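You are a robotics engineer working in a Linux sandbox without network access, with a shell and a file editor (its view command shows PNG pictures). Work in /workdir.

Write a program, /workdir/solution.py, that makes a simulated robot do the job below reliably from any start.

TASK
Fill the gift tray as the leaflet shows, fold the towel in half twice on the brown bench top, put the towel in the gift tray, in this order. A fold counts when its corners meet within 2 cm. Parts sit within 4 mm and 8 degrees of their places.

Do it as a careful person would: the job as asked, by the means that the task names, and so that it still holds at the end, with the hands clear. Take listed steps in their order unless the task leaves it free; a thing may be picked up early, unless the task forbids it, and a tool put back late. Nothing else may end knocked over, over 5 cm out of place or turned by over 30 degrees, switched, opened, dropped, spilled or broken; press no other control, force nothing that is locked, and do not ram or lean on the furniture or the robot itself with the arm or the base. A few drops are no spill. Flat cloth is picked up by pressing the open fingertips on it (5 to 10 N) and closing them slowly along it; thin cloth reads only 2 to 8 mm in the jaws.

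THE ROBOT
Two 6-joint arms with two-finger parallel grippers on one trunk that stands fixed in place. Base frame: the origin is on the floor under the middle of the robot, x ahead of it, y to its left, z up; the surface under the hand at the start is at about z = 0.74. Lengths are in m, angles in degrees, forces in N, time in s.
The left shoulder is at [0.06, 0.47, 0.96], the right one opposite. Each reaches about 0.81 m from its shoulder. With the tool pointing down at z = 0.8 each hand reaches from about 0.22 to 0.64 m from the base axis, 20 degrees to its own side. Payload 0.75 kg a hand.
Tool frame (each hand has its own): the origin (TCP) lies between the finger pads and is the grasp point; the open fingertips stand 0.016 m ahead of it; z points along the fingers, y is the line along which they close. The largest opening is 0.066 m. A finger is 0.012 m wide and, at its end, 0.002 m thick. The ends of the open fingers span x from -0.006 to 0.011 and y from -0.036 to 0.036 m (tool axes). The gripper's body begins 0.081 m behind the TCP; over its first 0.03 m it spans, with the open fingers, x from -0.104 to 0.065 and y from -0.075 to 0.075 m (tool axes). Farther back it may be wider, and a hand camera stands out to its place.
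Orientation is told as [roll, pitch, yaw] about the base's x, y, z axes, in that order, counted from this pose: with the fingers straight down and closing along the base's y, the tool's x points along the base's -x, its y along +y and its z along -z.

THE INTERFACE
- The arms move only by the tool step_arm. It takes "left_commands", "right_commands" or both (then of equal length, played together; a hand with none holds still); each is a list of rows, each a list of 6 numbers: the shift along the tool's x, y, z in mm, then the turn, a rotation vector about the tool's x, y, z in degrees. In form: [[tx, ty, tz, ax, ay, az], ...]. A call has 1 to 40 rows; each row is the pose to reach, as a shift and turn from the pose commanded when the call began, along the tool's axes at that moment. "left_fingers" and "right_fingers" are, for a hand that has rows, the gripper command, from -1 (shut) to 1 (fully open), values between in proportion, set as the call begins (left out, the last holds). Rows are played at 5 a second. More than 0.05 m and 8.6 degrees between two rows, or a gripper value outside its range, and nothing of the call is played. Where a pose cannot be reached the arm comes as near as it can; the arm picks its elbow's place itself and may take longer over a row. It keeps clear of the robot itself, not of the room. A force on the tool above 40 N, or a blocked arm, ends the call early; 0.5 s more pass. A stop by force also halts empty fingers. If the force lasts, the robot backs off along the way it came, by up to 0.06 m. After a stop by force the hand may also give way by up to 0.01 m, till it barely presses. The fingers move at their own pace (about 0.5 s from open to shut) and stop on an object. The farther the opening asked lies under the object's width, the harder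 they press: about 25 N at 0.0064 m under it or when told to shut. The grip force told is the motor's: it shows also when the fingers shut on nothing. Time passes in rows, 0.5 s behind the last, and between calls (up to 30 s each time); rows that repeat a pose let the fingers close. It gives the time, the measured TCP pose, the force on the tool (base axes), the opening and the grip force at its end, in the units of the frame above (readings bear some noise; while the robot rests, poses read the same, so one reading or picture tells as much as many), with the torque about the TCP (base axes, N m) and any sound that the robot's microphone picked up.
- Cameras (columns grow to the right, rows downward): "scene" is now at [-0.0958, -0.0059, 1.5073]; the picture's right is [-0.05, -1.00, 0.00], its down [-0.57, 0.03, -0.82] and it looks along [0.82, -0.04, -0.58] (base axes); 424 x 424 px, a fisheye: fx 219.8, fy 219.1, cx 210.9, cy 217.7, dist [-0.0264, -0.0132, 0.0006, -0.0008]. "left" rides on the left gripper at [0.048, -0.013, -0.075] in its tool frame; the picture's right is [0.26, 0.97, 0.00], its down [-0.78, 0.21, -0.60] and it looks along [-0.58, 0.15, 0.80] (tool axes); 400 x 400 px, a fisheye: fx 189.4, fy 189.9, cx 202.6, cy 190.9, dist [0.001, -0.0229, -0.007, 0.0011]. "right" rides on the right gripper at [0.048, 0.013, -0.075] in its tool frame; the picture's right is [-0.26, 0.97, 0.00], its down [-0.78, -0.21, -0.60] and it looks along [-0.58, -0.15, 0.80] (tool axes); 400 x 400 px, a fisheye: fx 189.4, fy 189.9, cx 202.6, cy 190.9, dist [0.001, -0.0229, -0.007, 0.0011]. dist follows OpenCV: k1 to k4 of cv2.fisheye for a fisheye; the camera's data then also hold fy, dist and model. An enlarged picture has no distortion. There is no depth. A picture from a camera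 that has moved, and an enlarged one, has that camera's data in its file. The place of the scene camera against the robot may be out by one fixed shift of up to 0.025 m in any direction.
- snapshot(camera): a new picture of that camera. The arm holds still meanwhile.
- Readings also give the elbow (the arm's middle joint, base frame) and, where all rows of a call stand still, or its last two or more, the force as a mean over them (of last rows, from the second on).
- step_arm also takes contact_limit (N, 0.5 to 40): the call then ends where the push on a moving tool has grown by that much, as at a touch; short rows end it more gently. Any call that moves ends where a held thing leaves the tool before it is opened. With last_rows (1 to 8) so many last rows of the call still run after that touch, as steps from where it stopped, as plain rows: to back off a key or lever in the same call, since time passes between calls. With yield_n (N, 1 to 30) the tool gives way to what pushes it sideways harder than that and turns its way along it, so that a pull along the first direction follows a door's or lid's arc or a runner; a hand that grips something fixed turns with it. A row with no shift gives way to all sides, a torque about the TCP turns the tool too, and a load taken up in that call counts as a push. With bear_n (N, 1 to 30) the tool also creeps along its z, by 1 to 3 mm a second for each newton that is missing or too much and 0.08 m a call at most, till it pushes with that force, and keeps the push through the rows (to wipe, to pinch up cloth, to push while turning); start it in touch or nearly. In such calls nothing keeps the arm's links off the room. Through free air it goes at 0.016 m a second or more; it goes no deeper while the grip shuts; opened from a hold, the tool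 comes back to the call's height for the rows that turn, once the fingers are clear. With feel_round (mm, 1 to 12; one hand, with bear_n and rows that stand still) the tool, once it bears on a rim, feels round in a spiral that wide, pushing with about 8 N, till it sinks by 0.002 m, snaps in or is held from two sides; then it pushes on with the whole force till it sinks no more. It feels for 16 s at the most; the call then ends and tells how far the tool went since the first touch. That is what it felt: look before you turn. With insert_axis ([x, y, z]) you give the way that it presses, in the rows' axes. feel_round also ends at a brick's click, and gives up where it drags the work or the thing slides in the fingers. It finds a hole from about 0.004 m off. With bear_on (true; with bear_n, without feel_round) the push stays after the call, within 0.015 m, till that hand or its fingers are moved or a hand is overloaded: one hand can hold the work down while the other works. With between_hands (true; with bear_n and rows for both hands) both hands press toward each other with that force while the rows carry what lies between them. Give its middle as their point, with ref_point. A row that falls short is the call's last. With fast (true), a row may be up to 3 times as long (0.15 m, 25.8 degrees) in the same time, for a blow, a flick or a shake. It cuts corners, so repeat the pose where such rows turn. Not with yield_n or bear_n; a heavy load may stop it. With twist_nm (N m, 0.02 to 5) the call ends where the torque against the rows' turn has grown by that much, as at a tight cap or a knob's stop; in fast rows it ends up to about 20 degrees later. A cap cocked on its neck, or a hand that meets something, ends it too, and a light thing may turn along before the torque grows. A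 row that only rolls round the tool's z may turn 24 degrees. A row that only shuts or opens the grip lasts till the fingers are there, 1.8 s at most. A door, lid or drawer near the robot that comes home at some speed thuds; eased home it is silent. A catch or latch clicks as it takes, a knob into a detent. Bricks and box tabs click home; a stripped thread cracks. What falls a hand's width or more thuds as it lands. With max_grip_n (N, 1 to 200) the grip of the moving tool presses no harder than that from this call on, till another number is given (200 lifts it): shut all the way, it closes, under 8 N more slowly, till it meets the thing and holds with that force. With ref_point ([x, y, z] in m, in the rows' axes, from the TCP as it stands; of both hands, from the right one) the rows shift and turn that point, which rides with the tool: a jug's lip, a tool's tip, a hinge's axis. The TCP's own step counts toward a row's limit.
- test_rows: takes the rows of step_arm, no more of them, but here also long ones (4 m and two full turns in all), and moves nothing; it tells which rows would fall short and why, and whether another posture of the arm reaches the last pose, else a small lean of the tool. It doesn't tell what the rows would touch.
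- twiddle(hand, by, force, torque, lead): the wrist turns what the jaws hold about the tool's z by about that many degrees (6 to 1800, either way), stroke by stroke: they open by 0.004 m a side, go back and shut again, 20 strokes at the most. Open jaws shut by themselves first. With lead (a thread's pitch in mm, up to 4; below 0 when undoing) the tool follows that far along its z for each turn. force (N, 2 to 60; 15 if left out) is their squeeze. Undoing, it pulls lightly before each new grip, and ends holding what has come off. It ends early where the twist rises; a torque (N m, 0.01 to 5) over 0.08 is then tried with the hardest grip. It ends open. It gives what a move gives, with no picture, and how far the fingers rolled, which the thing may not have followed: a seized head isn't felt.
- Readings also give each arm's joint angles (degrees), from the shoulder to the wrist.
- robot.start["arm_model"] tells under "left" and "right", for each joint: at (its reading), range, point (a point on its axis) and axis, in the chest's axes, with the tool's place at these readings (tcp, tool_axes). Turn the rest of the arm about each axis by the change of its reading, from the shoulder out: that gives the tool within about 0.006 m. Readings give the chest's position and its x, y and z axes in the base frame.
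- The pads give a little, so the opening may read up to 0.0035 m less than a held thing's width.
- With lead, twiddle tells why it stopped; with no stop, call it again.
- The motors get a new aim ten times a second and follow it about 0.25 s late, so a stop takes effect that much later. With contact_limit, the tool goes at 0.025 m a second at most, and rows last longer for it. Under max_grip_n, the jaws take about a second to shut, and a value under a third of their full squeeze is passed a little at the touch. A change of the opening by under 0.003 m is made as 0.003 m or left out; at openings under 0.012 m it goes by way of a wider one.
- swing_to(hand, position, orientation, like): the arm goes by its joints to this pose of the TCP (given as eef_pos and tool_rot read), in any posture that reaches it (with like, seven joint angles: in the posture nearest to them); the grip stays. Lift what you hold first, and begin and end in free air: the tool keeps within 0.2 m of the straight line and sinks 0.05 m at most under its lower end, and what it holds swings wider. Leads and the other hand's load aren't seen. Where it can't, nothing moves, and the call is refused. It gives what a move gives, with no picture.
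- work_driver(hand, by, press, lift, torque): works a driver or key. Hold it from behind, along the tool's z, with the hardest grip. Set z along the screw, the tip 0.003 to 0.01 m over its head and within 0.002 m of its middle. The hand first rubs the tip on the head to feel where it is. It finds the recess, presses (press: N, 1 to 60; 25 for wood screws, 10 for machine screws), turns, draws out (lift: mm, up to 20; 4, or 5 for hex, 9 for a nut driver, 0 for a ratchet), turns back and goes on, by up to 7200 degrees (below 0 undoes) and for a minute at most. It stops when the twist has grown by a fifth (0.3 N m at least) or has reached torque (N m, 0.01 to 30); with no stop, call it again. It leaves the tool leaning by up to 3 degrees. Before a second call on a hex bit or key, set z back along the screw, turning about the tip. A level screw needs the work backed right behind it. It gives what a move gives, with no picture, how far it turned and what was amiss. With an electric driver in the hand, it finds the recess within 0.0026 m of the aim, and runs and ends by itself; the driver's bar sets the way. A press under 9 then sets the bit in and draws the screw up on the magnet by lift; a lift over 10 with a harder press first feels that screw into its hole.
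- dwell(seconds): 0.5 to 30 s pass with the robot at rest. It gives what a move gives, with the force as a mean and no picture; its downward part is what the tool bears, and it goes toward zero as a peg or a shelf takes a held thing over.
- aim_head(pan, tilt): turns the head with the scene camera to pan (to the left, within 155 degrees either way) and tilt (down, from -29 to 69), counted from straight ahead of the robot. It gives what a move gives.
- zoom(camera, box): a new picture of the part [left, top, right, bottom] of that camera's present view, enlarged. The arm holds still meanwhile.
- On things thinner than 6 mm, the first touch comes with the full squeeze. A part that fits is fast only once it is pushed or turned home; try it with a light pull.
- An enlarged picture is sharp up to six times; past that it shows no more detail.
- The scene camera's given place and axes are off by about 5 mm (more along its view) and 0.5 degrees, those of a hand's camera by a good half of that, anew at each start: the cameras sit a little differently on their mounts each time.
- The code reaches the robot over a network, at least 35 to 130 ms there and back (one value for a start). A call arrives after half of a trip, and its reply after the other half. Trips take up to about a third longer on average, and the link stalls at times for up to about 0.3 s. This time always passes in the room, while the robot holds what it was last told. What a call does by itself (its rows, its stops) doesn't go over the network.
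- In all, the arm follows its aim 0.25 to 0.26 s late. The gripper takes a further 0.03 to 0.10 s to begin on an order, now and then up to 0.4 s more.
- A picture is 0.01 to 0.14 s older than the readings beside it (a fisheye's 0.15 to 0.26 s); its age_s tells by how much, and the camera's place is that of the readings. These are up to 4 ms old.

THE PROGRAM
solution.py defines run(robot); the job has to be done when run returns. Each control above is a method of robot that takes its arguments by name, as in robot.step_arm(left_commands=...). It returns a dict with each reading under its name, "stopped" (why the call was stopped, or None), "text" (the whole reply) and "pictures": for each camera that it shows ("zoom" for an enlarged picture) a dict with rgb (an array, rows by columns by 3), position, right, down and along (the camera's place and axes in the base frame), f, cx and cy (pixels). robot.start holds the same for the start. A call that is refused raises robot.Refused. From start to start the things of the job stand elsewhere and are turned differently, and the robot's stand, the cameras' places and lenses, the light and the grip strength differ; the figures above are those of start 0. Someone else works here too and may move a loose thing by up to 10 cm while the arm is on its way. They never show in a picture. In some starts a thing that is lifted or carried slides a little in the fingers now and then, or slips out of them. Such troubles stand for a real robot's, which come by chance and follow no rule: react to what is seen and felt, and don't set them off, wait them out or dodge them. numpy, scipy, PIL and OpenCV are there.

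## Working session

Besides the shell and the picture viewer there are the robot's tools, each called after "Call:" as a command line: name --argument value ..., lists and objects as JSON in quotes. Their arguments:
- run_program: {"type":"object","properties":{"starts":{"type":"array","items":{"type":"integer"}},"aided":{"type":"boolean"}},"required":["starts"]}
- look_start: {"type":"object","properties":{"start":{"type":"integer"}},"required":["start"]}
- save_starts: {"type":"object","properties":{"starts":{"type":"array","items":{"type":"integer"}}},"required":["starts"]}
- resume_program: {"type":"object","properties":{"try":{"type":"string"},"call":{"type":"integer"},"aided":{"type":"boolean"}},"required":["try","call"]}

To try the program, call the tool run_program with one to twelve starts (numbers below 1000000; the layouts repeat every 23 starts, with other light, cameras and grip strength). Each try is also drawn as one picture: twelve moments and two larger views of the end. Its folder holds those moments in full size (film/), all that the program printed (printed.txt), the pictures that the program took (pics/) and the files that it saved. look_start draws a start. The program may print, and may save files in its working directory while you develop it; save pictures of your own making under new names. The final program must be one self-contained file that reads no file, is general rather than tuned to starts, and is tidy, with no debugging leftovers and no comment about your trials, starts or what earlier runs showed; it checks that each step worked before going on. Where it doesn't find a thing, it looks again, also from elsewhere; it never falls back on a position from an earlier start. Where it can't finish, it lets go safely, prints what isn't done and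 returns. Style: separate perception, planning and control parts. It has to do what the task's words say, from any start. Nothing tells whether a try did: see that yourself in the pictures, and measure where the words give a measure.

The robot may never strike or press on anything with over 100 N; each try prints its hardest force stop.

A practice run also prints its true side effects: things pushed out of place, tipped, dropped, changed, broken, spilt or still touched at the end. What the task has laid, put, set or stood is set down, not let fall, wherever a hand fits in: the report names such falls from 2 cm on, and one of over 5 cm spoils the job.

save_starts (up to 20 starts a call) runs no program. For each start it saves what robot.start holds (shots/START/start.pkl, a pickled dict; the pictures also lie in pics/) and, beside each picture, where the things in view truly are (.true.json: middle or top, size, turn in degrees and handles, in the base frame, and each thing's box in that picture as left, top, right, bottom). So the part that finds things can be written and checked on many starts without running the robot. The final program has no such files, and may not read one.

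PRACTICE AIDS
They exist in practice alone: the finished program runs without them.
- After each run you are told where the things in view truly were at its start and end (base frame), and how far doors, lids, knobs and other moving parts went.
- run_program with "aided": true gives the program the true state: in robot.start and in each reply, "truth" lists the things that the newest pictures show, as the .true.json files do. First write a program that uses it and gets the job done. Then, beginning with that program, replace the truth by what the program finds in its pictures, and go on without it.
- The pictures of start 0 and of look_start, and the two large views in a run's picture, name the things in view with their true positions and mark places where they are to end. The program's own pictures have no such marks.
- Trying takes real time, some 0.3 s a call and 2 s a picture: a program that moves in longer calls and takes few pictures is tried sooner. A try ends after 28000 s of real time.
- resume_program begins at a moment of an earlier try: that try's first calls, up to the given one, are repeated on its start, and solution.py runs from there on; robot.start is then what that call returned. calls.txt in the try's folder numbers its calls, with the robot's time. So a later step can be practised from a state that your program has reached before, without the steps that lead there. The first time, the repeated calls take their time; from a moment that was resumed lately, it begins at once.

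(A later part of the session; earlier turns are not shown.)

```bash
cd /workdir && cat src/65_looking.py src/70_filling.py src/90_run.py
```

```text
# ======================================================================================
# Control: using the cameras
# ======================================================================================

class Eyes:
    """Takes pictures and keeps the room up to date with what they show."""

    def __init__(self, robot, arms, room):
        self.robot, self.arms, self.room = robot, arms, room
        self.calibration = room.calibration
        self.lenses, self.balances = dict(robot.start["pictures"]), {}
        self.bench_edge = 0.2

    def _view(self, camera, picture):
        view = View(picture, self.calibration.camera(camera, reported_pose(picture)),
                    self.balances.get(camera))
        pieces = []
        for hand in HANDS:
            joints, opening = self.arms.joints(hand), self.arms.opening(hand)
            tool = self.calibration.tool(hand, joints)
            if camera == hand:
                pieces += [apply(tool, piece) for piece in finger_pieces(opening)]
            elif camera == "scene":
                pieces += arm_pieces(hand, CHAINS[hand].backward(tool), opening)
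        return view.without(pieces, 0.008 if camera == "scene" else 0.025)

    def glance(self, camera):
        """The camera's whole view, with the robot masked out."""
        picture = self.lenses[camera] = self.robot.snapshot(camera=camera)["pictures"][camera]
        view = self._view(camera, picture)
        self.balances.setdefault(camera, view.balance)
        return view

    def close_up(self, camera, points):
        """An enlarged view that holds these points."""
        pose = (self.calibration.camera(camera, reported_pose(self.lenses[camera]))
                if camera == "scene" else self.arms.tool(camera) @ self.calibration.mount(camera))
        wide = View(self.lenses[camera], pose)
        at = wide.project(points)
        half = np.clip(np.ptp(at, axis=0).max() / 2 + 3, wide.size[0] / 12, wide.size[0] / 3.5)
        middle = np.clip((at.min(0) + at.max(0)) / 2, half, wide.size - half - 1)
        box = np.round(np.r_[middle - half, middle + half]).astype(int).tolist()
        return self._view(camera, self.robot.zoom(camera=camera, box=box)["pictures"]["zoom"])

    def past_parts(self, view, target=None, beyond=None):
        """The view without the parts, or without those that may hide the point `beyond`."""
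        limit = np.inf if beyond is None else np.linalg.norm((beyond - view.eye)[:2])
        return view.without([piece for part in PARTS if part is not target and part in self.room.poses
                             and np.linalg.norm((self.room.poses[part][:3, 3] - view.eye)[:2]) < limit
                             for piece in placed(part, self.room.poses[part])], 0.004)

    def around(self, thing, margin):
        """Points that bound a thing and a margin round it."""
        corners = apply(self.room.poses[thing], thing.bounds)
        return np.vstack([corners + margin * way for way in circle(4)])

    def bench_spots(self, spacing):
        """Spots on the bench, outside the tray and in front of the leaflet."""
        spots = np.array(list(itertools.product(np.arange(self.bench_edge, 0.86, spacing),
                                                np.arange(-0.68, 0.55, spacing), [BENCH_Z])))
        keep = np.any(np.abs(apply(inverse(self.room.poses[TRAY]), spots)[:, :2])
                      > TRAY.HALF + 0.005, axis=1)
        if LEAFLET in self.room.poses:
            keep &= LEAFLET.distance(apply(inverse(self.room.poses[LEAFLET]), spots)) > 0.008
        return spots[keep]

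    def free_spots(self):
        """Spots where the scene camera sees bare bench all round."""
        view, spots = self.glance("scene"), self.bench_spots(0.02)
        ring = np.vstack([radius * circle(12) for radius in (0.02, 0.04, 0.055)])
        bare = sample(view.colour("brown") * view.open, view.project(spots[:, None] + ring))
        return spots[(bare.min(1) > 0.15) & (spots[:, 1] > -0.5)
                     & (spots[:, 0] > self.bench_edge + 0.055)]

    def find_tray(self):
        """Looks for the tray with the scene camera. Returns the close view and its free fit."""
        for _ in range(3):
            guess = spot_tray(self.past_parts(self.glance("scene")))
            if guess is not None:
                self.room.poses[TRAY] = guess
                view = self.past_parts(self.close_up("scene", self.around(TRAY, 0.02)))
                fit = sight_tray([view], guess, 0.015, 0.015)
                if fit is not None:
                    self.room.poses[TRAY] = fit_pose([view], TRAY, standing_at(levelled(fit.pose)),
                                                     [0.01, 0.01, 0.03]).pose
                    return view, fit
        raise Setback("the gift tray is not to be seen")

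    def follow_tray(self, view):
        """The tray's pose as a view shows it near its known place, or None."""
        known = self.room.poses[TRAY]
        fit = fit_pose([self.past_parts(view)], TRAY, lambda v: nudged(known, v),
                       [0.006, 0.006, 0.002, 0.005, 0.005, 0.02], reaches=(8, 5, 3, 2.5, 2.5))
        note("tray", fit.matched, fit.expected, 1000 * fit.values)
        if fit.support < 0.5 or fit.matched < 40:
            return None
        self.room.poses[TRAY] = levelled(fit.pose)
        return fit.pose

    def find_parts(self, view, parts, spots):
        """Looks for parts that stand at any of the spots. Returns those that it does not find."""
        for part in parts:
            self.room.poses.pop(part, None)
        missing, seen = list(parts), view
        while missing:
            fits = {part: fit for part in missing if (fit := spot_standing(seen, part, spots))}
            if not fits:
                break
            best = max(fit.support for fit in fits.values())
            for part, fit in fits.items():
                if fit.support >= min(best, 0.7):
                    note("found", part.name, fit.matched, fit.expected, fit.pose[:2, 3] * 1000)
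                    self.room.poses[part] = fit.pose
                    missing.remove(part)
            seen = self.past_parts(view)
        return missing

    def follow_part(self, view, part):
        """The pose, as a hand's camera sees it, of a part that stands near its known place; or None."""
        known = self.room.poses[part]
        view = self.past_parts(view, part, known[:3, 3])
        spread = np.array([0.005, 0.005, 0.003, 0.008, 0.008, 1e-6 if part.round else 0.08])

        def place(v):
            return nudged(known, v)

        fit = max((fit_pose([view], NearPart(part), place, spread, start, (8, 5, 4, 3, 2.5, 2.5))
                   for start in (None, search_pose(view, part, place, spread))),
                  key=lambda each: each.matched)
        note("follow", part.name, fit.matched, fit.expected, 1000 * fit.values)
        if fit.support < 0.5 or fit.matched < 25 or not shows_colour(view, part, fit.pose):
            return None
        self.room.poses[part] = levelled(fit.pose)
        return fit.pose

    def held_pose(self, view, hand, part, expected, measured):
        """The pose of a held part in the tool's frame, or None.

        An `expected` pose that was `measured` stands unless the part has clearly slid.
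        """
        tool, model = view.pose @ inverse(self.calibration.mount(hand)), NearPart(part)
        spread = np.array([0.002, 0.0015, 0.0015, 0.012, 0.012, 1e-6 if part.round else 0.04, 0.0])
        spread = spread * (0.2 if measured else 1.0) + [0, 0, 0, 0, 0, 0, 0.005]

        def place(v):
            return shifted(tool @ frame(v[:3], rotation(v[3:6])) @ expected, -v[6] * UP)

        fits = [fit_pose([view], model, place, spread, [0, 0, 0, 0, 0, 0, slide], (5, 4, 3, 2.5, 2.5))
                for slide in (0.0, 0.005, 0.01, 0.016)]
        best = max(fits, key=lambda fit: fit.support - 8 * abs(fit.values[6]))
        if measured and abs(best.values[6]) < 0.0015:
            best.pose = tool @ expected
        note("held", part.name, [(f.matched, f.expected) for f in fits], 1000 * best.values)
        return inverse(tool) @ best.pose if best.support > 0.35 and best.matched > 20 else None

    def is_seated(self, view, part):
        """Whether the view shows the part in its pocket; None if too little of it is in sight."""
        seat = self.room.poses[TRAY] @ TRAY.seat(part)
        fit = fit_pose([self.past_parts(view, part, seat[:3, 3])], UpperPart(part),
                       lambda v: nudged(seat, v), [0.002, 0.002, 0.003, 0.03, 0.03, 0.03])
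        note("seated", part.name, fit.matched, fit.expected, 1000 * fit.values)
        if fit.expected < 25:
            return None
        return fit.support > 0.45 and fit.values[2] < 0.007


# ======================================================================================
# The job: surveying the bench and filling the tray
# ======================================================================================

def persist(work, recover, patience):
    """Does the work; after each setback, up to `patience` times, it recovers and goes on."""
    for attempt in range(patience + 1):
        try:
            if attempt:
                recover()
            return work()
        except Setback as setback:
            print(f"Setback: {setback}.")
            reason = str(setback)
    raise Defeat(reason)


class Workplace:
    """The robot at its bench: finds its bearings and moves its arms about safely."""

    HEAD = {"pan": 0.0, "tilt": 50.0}

    def __init__(self, robot):
        self.robot = robot
        self.calibration = Calibration({
            hand: inverse(read_pose(robot.start, hand)) @ reported_pose(robot.start["pictures"][hand])
            for hand in HANDS})
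        self.room = Room(self.calibration)
        self.arms = Arms(robot, self.calibration)
        self.eyes = Eyes(robot, self.arms, self.room)

    def route(self, hand, pose, opening=None, load=None):
        """Rows to a tool pose. `load` is a part and its pose in the tool's frame."""
        shape = gripper_points(round(max(opening or 0.0, self.arms.opening(hand)), 3))
        if load:
            shape = np.vstack([shape, scattered(apply(load[1], load[0].cloud[::5]), 0.012)])
        rows = plan_travel(self.room, hand, self.arms.joints(hand),
                           self.calibration.joints(hand, pose), shape, load[:1] if load else ())
        if rows is None:
            raise Setback(f"there is no clear way for the {hand} hand")
        return rows

    def travel(self, hand, pose, opening=None, load=None):
        self.arms.follow({hand: self.route(hand, pose, opening, load)},
                         {} if opening is None else {hand: opening})

    def back_off(self, hand):
        """Lifts a hand that is low down, as far as it can go straight up."""
        tool = self.arms.tool(hand)
        for lift in np.arange(BENCH_Z + 0.2 - tool[2, 3], 0.01, -0.02):
            if self.room.reach(hand, shifted(tool, lift * UP)) > 0.0:
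                self.arms.line(hand, shifted(tool, lift * UP), 0.015)
                return

    def parking(self, hand, load):
        """Where a hand waits; with a load, it keeps its slant."""
        if load is None:
            return PARKED[hand]
        axes = self.arms.tool(hand)[:3, :3]
        poses = [frame(PARKED[hand][:3, 3] + [0.1, 0.0, -0.06], about_z(turn) @ axes)
                 for turn in np.radians(np.arange(0, 360, 15))]
        return max(poses, key=lambda pose: self.room.reach(hand, pose))

    def park(self, *hands):
        """Takes the hands out of the scene camera's way."""
        paths = {hand: self.route(hand, PARKED[hand]) for hand in hands
                 if self.arms.miss(hand, PARKED[hand]) > 0.03}
        if paths:
            self.arms.follow(paths)

    def survey(self):
        """Finds the tray, the leaflet and the parts, and calibrates the arms on the tray."""
        for hand in HANDS:
            self.arms.swing(hand, PARKED[hand])
        self.park(*HANDS)
        self.robot.aim_head(**self.HEAD)
        for _ in range(3):
            view, fit = self.eyes.find_tray()
            self.calibration.restart(self.room.poses[TRAY])
            self.calibration.add("scene", view, fit)
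            self.find_things(PARTS)
            counts = [self.show_tray_to(hand) for hand in ("right", "left")]
            self.eyes.find_tray()
            moved = difference(self.room.poses[TRAY], self.calibration.tray)
            note("survey", counts, moved * 1000)
            if counts[0] >= 3 and counts[1] >= 2 and np.linalg.norm(moved[[0, 1, 5]] * [1, 1, 0.2]) < 0.005:
                self.find_things(PARTS)
                return
        raise Setback("the cameras do not agree on where the gift tray is")

    def show_tray_to(self, hand):
        """Calibrates an arm by views of the tray. Returns how many of them were of use."""
        count = 0
        self.room.poses[TRAY] = self.calibration.tray
        for pose in plan_tray_views(self.room, hand, self.calibration.tray):
            self.travel(hand, pose, FULL_OPENING)
            view = self.eyes.past_parts(self.eyes.glance(hand))
            fit = sight_tray([view], self.calibration.tray, 0.012, 0.03 if count else 0.06)
            note("sight", hand, fit and (fit.matched, fit.expected, fit.values * 1000))
            if fit is not None:
                self.calibration.add(hand, view, fit)
                count += 1
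        self.park(hand)
        return count

    def find_things(self, parts):
        """Finds the leaflet and these parts with the scene camera. Returns the parts not found."""
        view = self.eyes.glance("scene")
        self.eyes.bench_edge, leaflet = spot_bench_edge(view), spot_leaflet(view)
        if leaflet is not None:
            self.room.poses[LEAFLET] = leaflet
        spots = self.eyes.bench_spots(0.004)
        for x, y in ((0.48, -0.06), (0.42, 0.25), (0.40, -0.42), (0.65, 0.0)):
            if parts:
                middle = np.array([x, y, BENCH_Z])
                view = self.eyes.close_up("scene", middle + box_corners([-0.24, -0.23, 0], [0.24, 0.23, 0.08]))
                parts = self.eyes.find_parts(view, parts,
                                             spots[np.abs(spots - middle).max(1) < 0.28])
        return parts


class Filling:
    """Puts the parts in their pockets, in the leaflet's order."""

    DEPTH = TRAY.POCKET_TOP - TRAY.FLOOR

    def __init__(self, place):
        self.place, self.room, self.arms, self.eyes = place, place.room, place.arms, place.eyes
        self.waiting = list(PARTS)
        self.plan = self.held = None

    def run(self):
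        persist(self.work, self.recover, 10)

    def work(self):
        while self.waiting:
            if self.held is None:
                self.choose()
                self.take()
            if self.plan.final:
                self.insert()
                self.waiting.remove(self.plan.part)
            else:
                self.stand()

    def recover(self):
        """Backs off after a setback and finds out where everything is now."""
        if self.plan:
            part, hand = self.plan.part, self.plan.hand
            if self.held is not None and not self.holds():
                self.held = None
            self.place.back_off(hand)
            self.place.travel(hand, self.place.parking(hand, self.load), load=self.load)
        self.eyes.find_tray()
        view = self.eyes.close_up("scene", self.eyes.around(TRAY, 0.06))
        free = [part for part in PARTS if self.held is None or part is not self.plan.part]
        seated = [part for part in PARTS if part not in self.waiting]
        for part in free:
            self.room.poses[part] = self.room.poses[TRAY] @ TRAY.seat(part)
            if part in self.waiting:
                del self.room.poses[part]
        missing = self.place.find_things([part for part in free if part not in seated])
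        for part in missing:
            if self.eyes.is_seated(view, part):
                self.room.poses[part] = self.room.poses[TRAY] @ TRAY.seat(part)
                self.waiting.remove(part)
            else:
                raise Defeat(f"the {part.name} is not to be found")
        if self.held is not None:
            self.plan = plan_delivery(self.room, self.plan, self.eyes.free_spots())
            if self.plan is None:
                raise Defeat("there is no place to put down what the hand holds")

    @property
    def load(self):
        return None if self.held is None else (self.plan.part, self.held)

    def holds(self):
        width = grip_width(self.plan.part, inverse(self.held))
        return abs(self.arms.opening(self.plan.hand) - width) < 0.009

    def choose(self):
        self.plan = plan_next(self.room, self.waiting, self.eyes.free_spots())
        if self.plan is None:
            raise Setback(f"the {self.waiting[0].name} is out of reach")
        note("PLAN", self.plan.part.name, self.plan.hand, self.plan.final, self.plan.cost, np.degrees(np.arccos(-self.plan.grip[2, 2])))
        self.place.park(*(hand for hand in HANDS if hand != self.plan.hand))

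    def take(self):
        part, hand, grip = self.plan.part, self.plan.hand, self.plan.grip
        known = self.room.poses[part]
        rise = hover_height(part, known, known @ grip)
        self.place.travel(hand, shifted(known @ grip, rise * UP), open_for(part, grip, TAKING[0]))
        pose = self.eyes.follow_part(self.eyes.glance(hand), part)
        if pose is None:
            raise Setback(f"the {part.name} is not where it was")
        check(part, pose)
        self.arms.sink(hand, pose @ grip, (rise - 0.015, 0.016, 0.006, 0.0))
        if self.arms.miss(hand, pose @ grip) > 0.008:
            raise Setback(f"something is in the way to the {part.name}")
        self.arms.grip({hand: 0.0}, 5)
        tool = self.arms.tool(hand)
        self.held = gripped(part, inverse(pose) @ tool)
        note("width", self.arms.opening(hand), grip_width(part, inverse(self.held)))
        if not self.holds():
            self.held = None
            self.arms.grip({hand: open_for(part, grip, TAKING[0])})
            raise Setback(f"the jaws missed the {part.name}")
        del self.room.poses[part]
        self.arms.line(hand, shifted(tool, rise * UP), 0.015)
        self.measure_held(self.eyes.glance(hand), False)

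    def measure_held(self, view, measured=True):
        part, hand = self.plan.part, self.plan.hand
        held = self.eyes.held_pose(view, hand, part, self.held, measured) if self.holds() else None
        if held is None:
            raise Setback(f"the {part.name} is not in the hand as it was")
        self.held = held
        check(part, self.arms.tool(hand) @ held)

    def stand(self):
        part, hand, goal = self.plan.part, self.plan.hand, self.plan.goal
        self.place.travel(hand, shifted(goal, 0.045 * UP) @ inverse(self.held), load=self.load)
        self.measure_held(self.eyes.glance(hand))
        tool = goal @ inverse(self.held)
        self.arms.sink(hand, tool, (0.028, 0.016, 0.009))
        if self.arms.feel_down(hand, tool, (0.003, -0.002, -0.006, -0.010)) > 0.012:
            raise Setback(f"something is in the way of the {part.name}")
        self.release(goal, TAKING[0] / 2)
        if self.eyes.follow_part(self.eyes.glance(hand), part) is None:
            raise Setback(f"the {part.name} does not stand where it was put")
        check(part, self.room.poses[part])

    def release(self, pose, play):
        """Lets go of the part, which stands at `pose`, and lifts the hand."""
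        part, hand, tool = self.plan.part, self.plan.hand, self.arms.tool(self.plan.hand)
        check_seat(part)
        self.arms.grip({hand: min(FULL_OPENING, self.arms.opening(hand) + 2 * play + 0.002)}, 4)
        self.held, self.room.poses[part] = None, pose
        self.arms.line(hand, shifted(tool, hover_height(part, pose, tool) * UP), 0.012)

    def sight_pocket(self, pocket):
        """Looks at the held part and the tray. Returns the pose that the part is to have."""
        part, hand = self.plan.part, self.plan.hand
        view = self.eyes.glance(hand)
        self.measure_held(view)
        tray = self.eyes.follow_tray(view.without(placed(part, self.arms.tool(hand) @ self.held), 0.02))
        if tray is None:
            raise Setback("the gift tray is not where it was")
        return tray @ pocket

    def insert(self):
        part, hand, seat = self.plan.part, self.plan.hand, self.plan.goal
        pocket = inverse(self.room.poses[TRAY]) @ seat
        self.place.travel(hand, shifted(seat, 0.075 * UP) @ inverse(self.held), load=self.load)
        seat = self.sight_pocket(pocket)
        for _ in range(2):
            self.arms.sink(hand, seat @ inverse(self.held), self.DEPTH + np.array([0.03, 0.017]))
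            tool = self.sight_pocket(pocket) @ inverse(self.held)
            self.arms.sink(hand, tool, self.DEPTH + np.array([0.010, 0.007, 0.005]), 0.001)
            check_seat(part)
            if self.arms.feel_down(hand, tool, (0.019, 0.013, 0.004, -0.002, -0.006, -0.010)) < 0.011:
                break
        else:
            self.plan = dataclasses.replace(self.plan, final=False)
            raise Setback(f"the {part.name} meets the rim of its pocket")
        self.release(self.room.poses[TRAY] @ pocket, RELEASING[0])
        if self.eyes.is_seated(self.eyes.glance(hand), part) is False:
            raise Setback(f"the {part.name} does not sit in its pocket")
        check_seat(part)


def run(robot):
    place = Workplace(robot)
    place.survey()
    check_all(place)
    Filling(place).run()
    place.park(*HANDS)
    place.eyes.glance("scene")
```

```bash
cd /workdir && cat exp/tlib.py exp/t9.py exp/t10.py; cat src/99_dev.py
```

```text
rad = np.radians
TIP = np.array([0.003, 0.0, 0.017])


def corners():
    return np.array(DEV["truth"]["towel"]["own_corners"])


def look(place, tag="", box=((0.24, -0.15, 0.74), (0.66, 0.55, 0.8))):
    place.eyes.close_up("scene", box_corners(*box))
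    t = DEV["truth"]["towel"]
    note("LOOK", tag, (corners() * 1000 - [0, 0, 740]).round().astype(int).tolist(), "top", t.get("top_z"), "open", t.get("lies_open"))


def tip_pose(point, axes):
    tips = np.array([[0.010, 0, 0.016], [-0.004, 0, 0.018]]) @ axes.T
    mid = tips.mean(0)
    return frame(point - [mid[0], mid[1], tips[:, 2].min()], axes)


def tip(place, hand):
    tool = place.arms.tool(hand)
    return tool[:3, 3] - tip_pose(np.zeros(3), tool[:3, :3])[:3, 3]


def slanted(room, hand, point, ridge, level):
    radial = bearing(point - CHAINS[hand].shoulder)
    best = None
    for lean in rad(np.arange(-45, 46 + 35 * (point[2] > 0.85), 5)):
        axes = tool_axes(ridge, lean) if level else tool_axes(radial, lean, ridge - radial)
        pose = tip_pose(point, axes)
        cost = lean ** 2 + 20 * max(0, 0.45 - room.reach(hand, pose)) ** 2
        if best is None or cost < best[0]:
            best = cost, pose
    return best[1]


def pinch(place, hand, point, ridge, opening=0.054, force=7, pose=None):
    arms = place.arms
    if pose is None:
        pose = slanted(place.room, hand, np.array([point[0], point[1], BENCH_Z]), ridge, True)
    place.travel(hand, shifted(pose, 0.07 * UP), opening)
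    h = point[2] - BENCH_Z
    arms.sink(hand, pose, (0.04, 0.022 + h, 0.008 + h))
    down = (pose[:3, :3].T @ -UP).tolist()
    arms.grip({hand: opening}, 5, bear_n=force, insert_axis=down)
    a = 1000 * difference(arms.tool(hand), pose)[:3]
    arms.grip({hand: 0.0}, 7, bear_n=force, insert_axis=down, max_grip_n=40)
    note("pinched", hand, "reach", np.degrees(place.room.reach(hand, pose)), "tilt", np.degrees(np.arccos(-pose[2, 2])), "width", arms.opening(hand), a, 1000 * difference(arms.tool(hand), pose)[:3])
    DEV["extra"][hand] = ridge
    arms.line(hand, shifted(pose, 0.015 * UP), 0.008)


def carry(place, goals, step=0.02, ridges=None, level=False):
    arms = place.arms
    ridges = ridges or DEV["extra"]
    now = {h: arms.tool(h) for h in goals}
    paths = {h: [] for h in goals}
    for i, legs in enumerate(zip(*goals.values())):
        last = i == len(next(iter(goals.values()))) - 1
        ends = {h: p if np.shape(p) == (4, 4) else slanted(place.room, h, np.array(p, float), ridges[h], level and last) for h, p in zip(goals, legs)}
        n = max(len(pose_line(now[h], ends[h], step)) for h in goals)
        for h in goals:
            paths[h] += [nudged(now[h], s * difference(ends[h], now[h])) for s in eased(n)]
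        now = ends
    arms.trace(paths)
    note("at", [(round(np.degrees(min(place.room.reach(h, p) for p in paths[h]))), arms.opening(h), (1000 * (arms.tool(h) - now[h])[:3, 3]).round().tolist()) for h in goals])


def let_go(place, hands, opening=0.03):
    arms = place.arms
    arms.grip({h: opening for h in hands}, 4)
    arms.trace({h: pose_line(arms.tool(h), shifted(arms.tool(h), 0.08 * UP), 0.015) for h in hands})


def P(x, y, h):
    return np.array([x, y, BENCH_Z + h])


def flat(v):
    return unit(v * [1, 1, 0])


def nip_pose(room, hand, point, inward, roll=0.0, level=True, side=None, prefer=0.0):
    """fingertips at point; closing line along `inward`; returns pose, side"""
    best = None
    radial = bearing(point - CHAINS[hand].shoulder)
    for s, lean in itertools.product((1, -1) if side is None else (side,), rad(np.arange(-40, 46, 5))):
        ridge = inward + s * np.pi / 2
        axes = tool_axes(ridge, lean) if level else tool_axes(radial, lean, ridge - radial)
        axes = rotation(-roll * np.cross(UP, heading(inward))) @ axes
        pose = tip_pose(point, axes)
        q = room.calibration.joints(hand, pose)
        gap = room.arm_gap(hand, q, gripper_points(0.046)[gripper_points(0.046)[:, 2] < -0.04])
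        cost = lean ** 2 + 20 * max(0, 0.45 - room.reach(hand, pose)) ** 2 + 0.05 * (q[5] - prefer) ** 2 + 100 * max(0, 0.02 - gap)
        if best is None or cost < best[0]:
            best = cost, pose, s
    return best[1:]


def nip(place, hand, corner, inward, d=0.034, out=0.012, side=None, prefer=0.0):
    opening = d + out
    point = corner + (d - opening / 2) * heading(inward)
    h = point[2] - BENCH_Z
    point[2] = BENCH_Z
    pose, side = nip_pose(place.room, hand, point, inward, rad(4), side=side, prefer=prefer)
    point[2] += h
    pinch(place, hand, point, inward + side * np.pi / 2, opening, 6, shifted(pose, opening / 2 * np.sin(rad(4)) * UP))
    return side


def sweep(place, paths, step=0.012):
    """paths: hand -> list of (point, ridge); one smooth move"""
    arms = place.arms
    keys = {h: [arms.tool(h)] + [slanted(place.room, h, np.array(p, float), r, False) for p, r in path] for h, path in paths.items()}
    lengths = np.max([[np.linalg.norm(difference(b, a)[:3]) + 0.15 * np.linalg.norm(difference(b, a)[3:]) for a, b in itertools.pairwise(k)] for k in keys.values()], axis=0)
    marks = np.r_[0, np.cumsum(lengths)]
    at = np.interp(eased(int(marks[-1] / step) + 2) * marks[-1], marks, np.arange(len(marks)))
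    rows = {h: [nudged(k[min(int(a), len(k) - 2)], (a - min(int(a), len(k) - 2)) * difference(k[min(int(a), len(k) - 2) + 1], k[min(int(a), len(k) - 2)])) for a in at] for h, k in keys.items()}
    arms.trace(rows)
    note("at", [(round(np.degrees(min(place.room.reach(h, p) for p in rows[h]))), arms.opening(h), (1000 * (tip(place, h) - [0, 0, BENCH_Z])).round().astype(int).tolist()) for h in paths])


def gaps(tag):
    c = corners()
    note("GAPS", tag, "c2-c1", (c[1] - c[0]) * 1000, "c3-c4", (c[2] - c[3]) * 1000, "c1-c4", (c[0] - c[3]) * 1000, "c2-c3", (c[1] - c[2]) * 1000)
LEAN = [0.0]
HIGH = ((0.24, -0.15, 0.74), (0.6, 0.35, 1.25))
LOW = ((0.24, -0.1, 0.74), (0.6, 0.28, 0.85))


def strain(room, hand, pose):
    m = room.reach(hand, pose)
    return 4 * max(0, 0.35 - m) ** 2 + 100 * max(0, 0.1 - m)


def slanted(room, hand, point, ridge, level):
    radial = bearing(point - CHAINS[hand].shoulder)
    best = None
    for lean in rad(np.arange(-45, 46 + 35 * (point[2] > 0.85), 2.5)):
        axes = tool_axes(ridge, lean) if level else tool_axes(radial, lean, ridge - radial)
        pose = tip_pose(point, axes)
        cost = 0.2 * (lean - (0 if level else LEAN[0])) ** 2 * (5 if LEAN[0] and not level else 1) + strain(room, hand, pose)
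        if best is None or cost < best[0]:
            best = cost, pose
    if room.reach(hand, best[1]) < 0.02:
        raise Setback(f"out of reach {hand} {point * 1000}")
    return best[1]


def nip(place, hand, corner, inward, d=0.034, out=0.012, side=-1):
    opening = d + out
    point = corner + (d - opening / 2) * heading(inward)
    h = point[2] - BENCH_Z
    point[2] = BENCH_Z
    pose = slanted(place.room, hand, point, inward + side * np.pi / 2, True)
    pose = tip_pose(point, rotation(-rad(4) * np.cross(UP, heading(inward))) @ pose[:3, :3])
    point[2] += h
    pinch(place, hand, point, inward + side * np.pi / 2, opening, 6, shifted(pose, opening / 2 * np.sin(rad(4)) * UP))


def fold1(place):
    c = corners()
    beta = bearing(c[2] - c[3])
    nip(place, "left", c[3], beta + rad(45))
    sweep(place, {"left": [(P(0.265, -0.04, 0.02), rad(-35))]})
    look(place, "dragged")
    c = corners()
    beta = bearing(c[2] - tip(place, "left")) - 0.09
    nip(place, "right", c[2], beta + rad(135))
    look(place, "pinched")

    def pair(p, h, turn, half=0.103):
        side = heading(rad(turn + 90)) * half
        return {"left": (P(*p[:2], h) + side, rad(turn - 135)), "right": (P(*p[:2], h) - side, rad(turn - 45))}

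    def go(*way, step=0.015):
        keys = [pair(*w) for w in way]
        sweep(place, {h: [k[h] for k in keys] for h in HANDS}, step)

    rho = 15
    m, n = (tip(place, "left") + tip(place, "right")) / 2, P(max(0.30, place.eyes.bench_edge + 0.045), 0.05, 0)
    t0 = np.degrees(bearing(tip(place, "right") - tip(place, "left"))) + 90
    v = heading(rad(rho))
    go((m + [0, 0.03, 0], 0.12, t0), (m + [0, 0.06, 0], 0.25, 0.7 * t0), ((m + n) / 2 + [0, 0.04, 0], 0.38, 0.4 * t0), (n, 0.5, rho), step=0.018)
    look(place, "hanging", HIGH)
    place.arms.grip({"left": 0.0}, 12)
    look(place, "hanging", HIGH)
    go((n, 0.475, rho), (n + 0.05 * v, 0.44, rho), (n + 0.15 * v, 0.33, rho), (n + 0.25 * v, 0.225, rho))
    look(place, "apex", HIGH)
    for h in (0.10, 0.04, 0.012):
        c = corners()
        mid, u = (c[0] + c[1]) / 2, flat(c[0] - c[1])
        v = np.cross(u, UP)
        go((mid + (0.018 + (h - 0.012)) * v, h, np.degrees(bearing(v))))
        look(place, str(h), LOW)
    let_go(place, HANDS, 0.02)
    place.park(*HANDS)
    look(place, "fold 1", LOW)
    gaps("fold 1")


def fold2(place):
    c = corners()
    u = flat(c[0] - c[1] + c[3] - c[2]); v = np.cross(u, UP)
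    pr = c.mean(0) + 0.02 * v
    pl = c.mean(0) + 0.225 * v
    pr[2] = pl[2] = BENCH_Z + 0.006
    pinch(place, "right", pr, bearing(v), 0.06)
    look(place, "one", LOW)
    pinch(place, "left", pl, bearing(v), 0.06)
    look(place, "pinched", LOW)
    half = np.linalg.norm(pl - pr) / 2 - 0.001
    m = (pl + pr) / 2

    def go(*way):
        sweep(place, {h: [(P(x, y, z) + SIDE[h] * half * heading(rad(t)), rad(t)) for x, y, z, t in way] for h in HANDS})

    t0 = np.degrees(bearing(v))
    go((m[0], m[1], 0.06, t0), (m[0], m[1], 0.125, t0), (0.38, 0.08, 0.125, 45), (0.31, 0.08, 0.125, 90))
    look(place, "hanging", LOW)
    gaps("hanging")
    go((0.32, 0.08, 0.1, 90), (0.35, 0.08, 0.085, 90), (0.38, 0.08, 0.05, 90))
    look(place, "half", LOW)
    go((0.41, 0.08, 0.022, 90), (0.43, 0.08, 0.012, 90))
    look(place, "down", LOW)
    gaps("down")
    let_go(place, HANDS, 0.04)
    place.park(*HANDS)
    look(place, "fold 2", LOW)
    gaps("fold 2")


def experiment(place):
    look(place, "start")
    fold1(place)
    fold2(place)


def experiment(place):
    def pair(p, h, turn):
        side = heading(rad(turn + 90)) * half
        return {"left": (P(*p[:2], h) + side, rad(turn - 135)), "right": (P(*p[:2], h) - side, rad(turn - 45))}

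    def go(*way, step=0.015):
        keys = [pair(*w) for w in way]
        sweep(place, {h: [k[h] for k in keys] for h in HANDS}, step)

    rho = 15
    n, v = P(0.3, 0.05, 0), heading(rad(rho))
    half = 0.111
    go((n - 0.03 * v, 0.51, rho))
    go((n + 0.0 * v, 0.49, rho), (n + 0.06 * v, 0.455, rho), (n + 0.16 * v, 0.345, rho), (n + 0.26 * v, 0.225, rho))
    look(place, "apex", HIGH)
    for h in (0.10, 0.04, 0.009):
        c = corners()
        mid, u = (c[0] + c[1]) / 2, flat(c[0] - c[1])
        v = np.cross(u, UP)
        go((mid + (0.015 + (h - 0.009)) * v, h, np.degrees(bearing(v))))
        look(place, str(h), LOW)
    arms = place.arms
    arms.grip({h: 0.014 for h in HANDS}, 4)
    look(place, "open", LOW)
    out = {h: unit(SIDE[h] * u - v) for h in HANDS}
    arms.trace({h: pose_line(arms.tool(h), shifted(arms.tool(h), 0.03 * out[h]), 0.008) for h in HANDS})
    note([tip(place, h) * 1000 for h in HANDS])
    look(place, "out", LOW)
    arms.trace({h: pose_line(arms.tool(h), shifted(arms.tool(h), 0.05 * UP), 0.015) for h in HANDS})
    look(place, "up", LOW)
    gaps("fold 1")
    c = corners()
    for h, k in (("left", 3), ("right", 2)):
        p = c[k] - 0.012 * out[h]
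        p[2] = BENCH_Z
        pose = tip_pose(p, arms.tool(h)[:3, :3])
        arms.grip({h: 0.0})
        arms.sink(h, pose, (0.04, 0.022, 0.010))
        arms.grip({h: 0.0}, 5, bear_n=3, insert_axis=(pose[:3, :3].T @ -UP).tolist())
        note(tip(place, h) * 1000)
        look(place, "pressed", LOW)
        arms.line(h, shifted(pose, 0.05 * UP), 0.015)
    place.park(*HANDS)
    look(place, "fold 1", LOW)
    gaps("fold 1")


# ---- development only ----
import pickle, traceback, time, zlib
np.set_printoptions(precision=1, suppress=True, linewidth=170)
DEV = {"log": [], "t": 0.0, "truth": {}}


def note(*a):
    print("[%d %.0fs]" % (len(DEV["log"]) - 1, DEV["t"]), *[round(float(x), 4) if isinstance(x, (float, np.floating)) else x for x in a], file=DEV.setdefault("file", None) or DEV.__setitem__("file", open("notes.txt", "w")) or DEV["file"], flush=True)


def print(*a, _print=print, **k):
    _print(*a, **k)
    if "file" not in k:
        note(*a)


def true_of(thing):
    t = DEV["truth"].get(getattr(thing, "name", "gift tray"))
    if t is None:
        return None
    return frame(np.array(t["centre"]) - thing.middle, about_z(np.radians(t["yaw"]))), t.get("tilt")


def check(thing, pose):
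    t = true_of(thing)
    if t:
        note("   truth-est", getattr(thing, "name", "tray"), (apply(t[0], thing.middle) - apply(pose, thing.middle)) * 1000,
             "" if getattr(thing, "round", False) else round(np.degrees(wrap(yaw_of(t[0]) - yaw_of(pose), np.pi)), 1), "tilt", t[1])


def check_seat(part):
    t, tr = true_of(part), true_of(TRAY)
    if t and tr:
        d = inverse(tr[0] @ TRAY.seat(part)) @ t[0]
        note("   true in seat", part.name, d[:3, 3] * 1000, "" if part.round else round(np.degrees(wrap(yaw_of(d), np.pi)), 1), "tilt", t[1])


def check_all(place):
    for k, v in place.calibration.errors.items():
        note("calib", k, np.r_[np.degrees(v[:6]), v[6:12] * 1000, np.degrees(v[12:])] if len(v) > 6 else v * 1000)
    for thing, pose in place.room.poses.items():
        if thing is not LEAFLET:
            check(thing, pose)


class Logged:
    def __init__(self, robot):
        self.robot, self.start, self.Refused = robot, robot.start, robot.Refused
        self.keep("start", {}, robot.start)

    def keep(self, name, kw, r):
        DEV["t"] = r.get("time_s", DEV["t"])
        for t in r.get("truth") or []:
            if "centre" in t:
                DEV["truth"][t["name"]] = t
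        r = dict(r)
        r["pictures"] = {c: {**p, "rgb": cv2.imencode(".png", np.asarray(p["rgb"]))[1]} for c, p in r.get("pictures", {}).items()}
        if DEV.get("place"):
            r["errors"] = {k: v.copy() for k, v in DEV["place"].calibration.errors.items()}
            r["command"] = {k: v.copy() for k, v in DEV["place"].arms.command.items()}
            r["extra"] = copy.deepcopy(DEV.get("extra"))
            r["room"] = {getattr(k, "name", "tray"): v.copy() for k, v in DEV["place"].room.poses.items()}
        DEV["log"].append((name, kw, r))

    def __getattr__(self, name):
        def call(**kw):
            r = getattr(self.robot, name)(**kw)
            self.keep(name, copy.deepcopy(kw), r)
            return r
        return call


_init = Workplace.__init__


def _logged_init(self, robot):
    _init(self, robot)
    DEV["place"] = self


Workplace.__init__ = _logged_init
_run = run


def resumed(robot):
    state = RESUME[min(RESUME, key=lambda k: abs(k[0] - robot.start["time_s"]) + 1000 * np.abs(np.subtract(k[1], robot.start["left_eef_pos"])).sum())]
    DEV["log"][0][2]["base"] = state
    robot.start = {**robot.start, "pictures": {c: robot.snapshot(camera=c)["pictures"][c] for c in ("scene", *HANDS)}}
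    place = Workplace(robot)
    place.calibration.mounts, place.calibration.errors = state["mounts"], state["errors"]
    named = {"tray": TRAY, **{p.name: p for p in (*PARTS, LEAFLET)}}
    place.room.poses = {named[k]: v for k, v in state["room"].items() if k in named}
    place.eyes.balances = dict(state["balances"])
    if state.get("command"):
        place.arms.command = dict(state["command"])
        for hand in HANDS:
            place.arms._learn(hand)
    DEV["extra"] = state.get("extra") or {}
    place.eyes.bench_edge = spot_bench_edge(place.eyes.glance("scene"))
    return place


def run(robot):
    t0 = time.time()
    try:
        if robot.start["time_s"] > 1:
            experiment(resumed(Logged(robot)))
        else:
            _run(Logged(robot))
    except Exception:
        print(traceback.format_exc()[-420:])
    finally:
        note("real", time.time() - t0, "cpu", time.process_time())
        pickle.dump(DEV["log"], open("log.pkl", "wb"))
```

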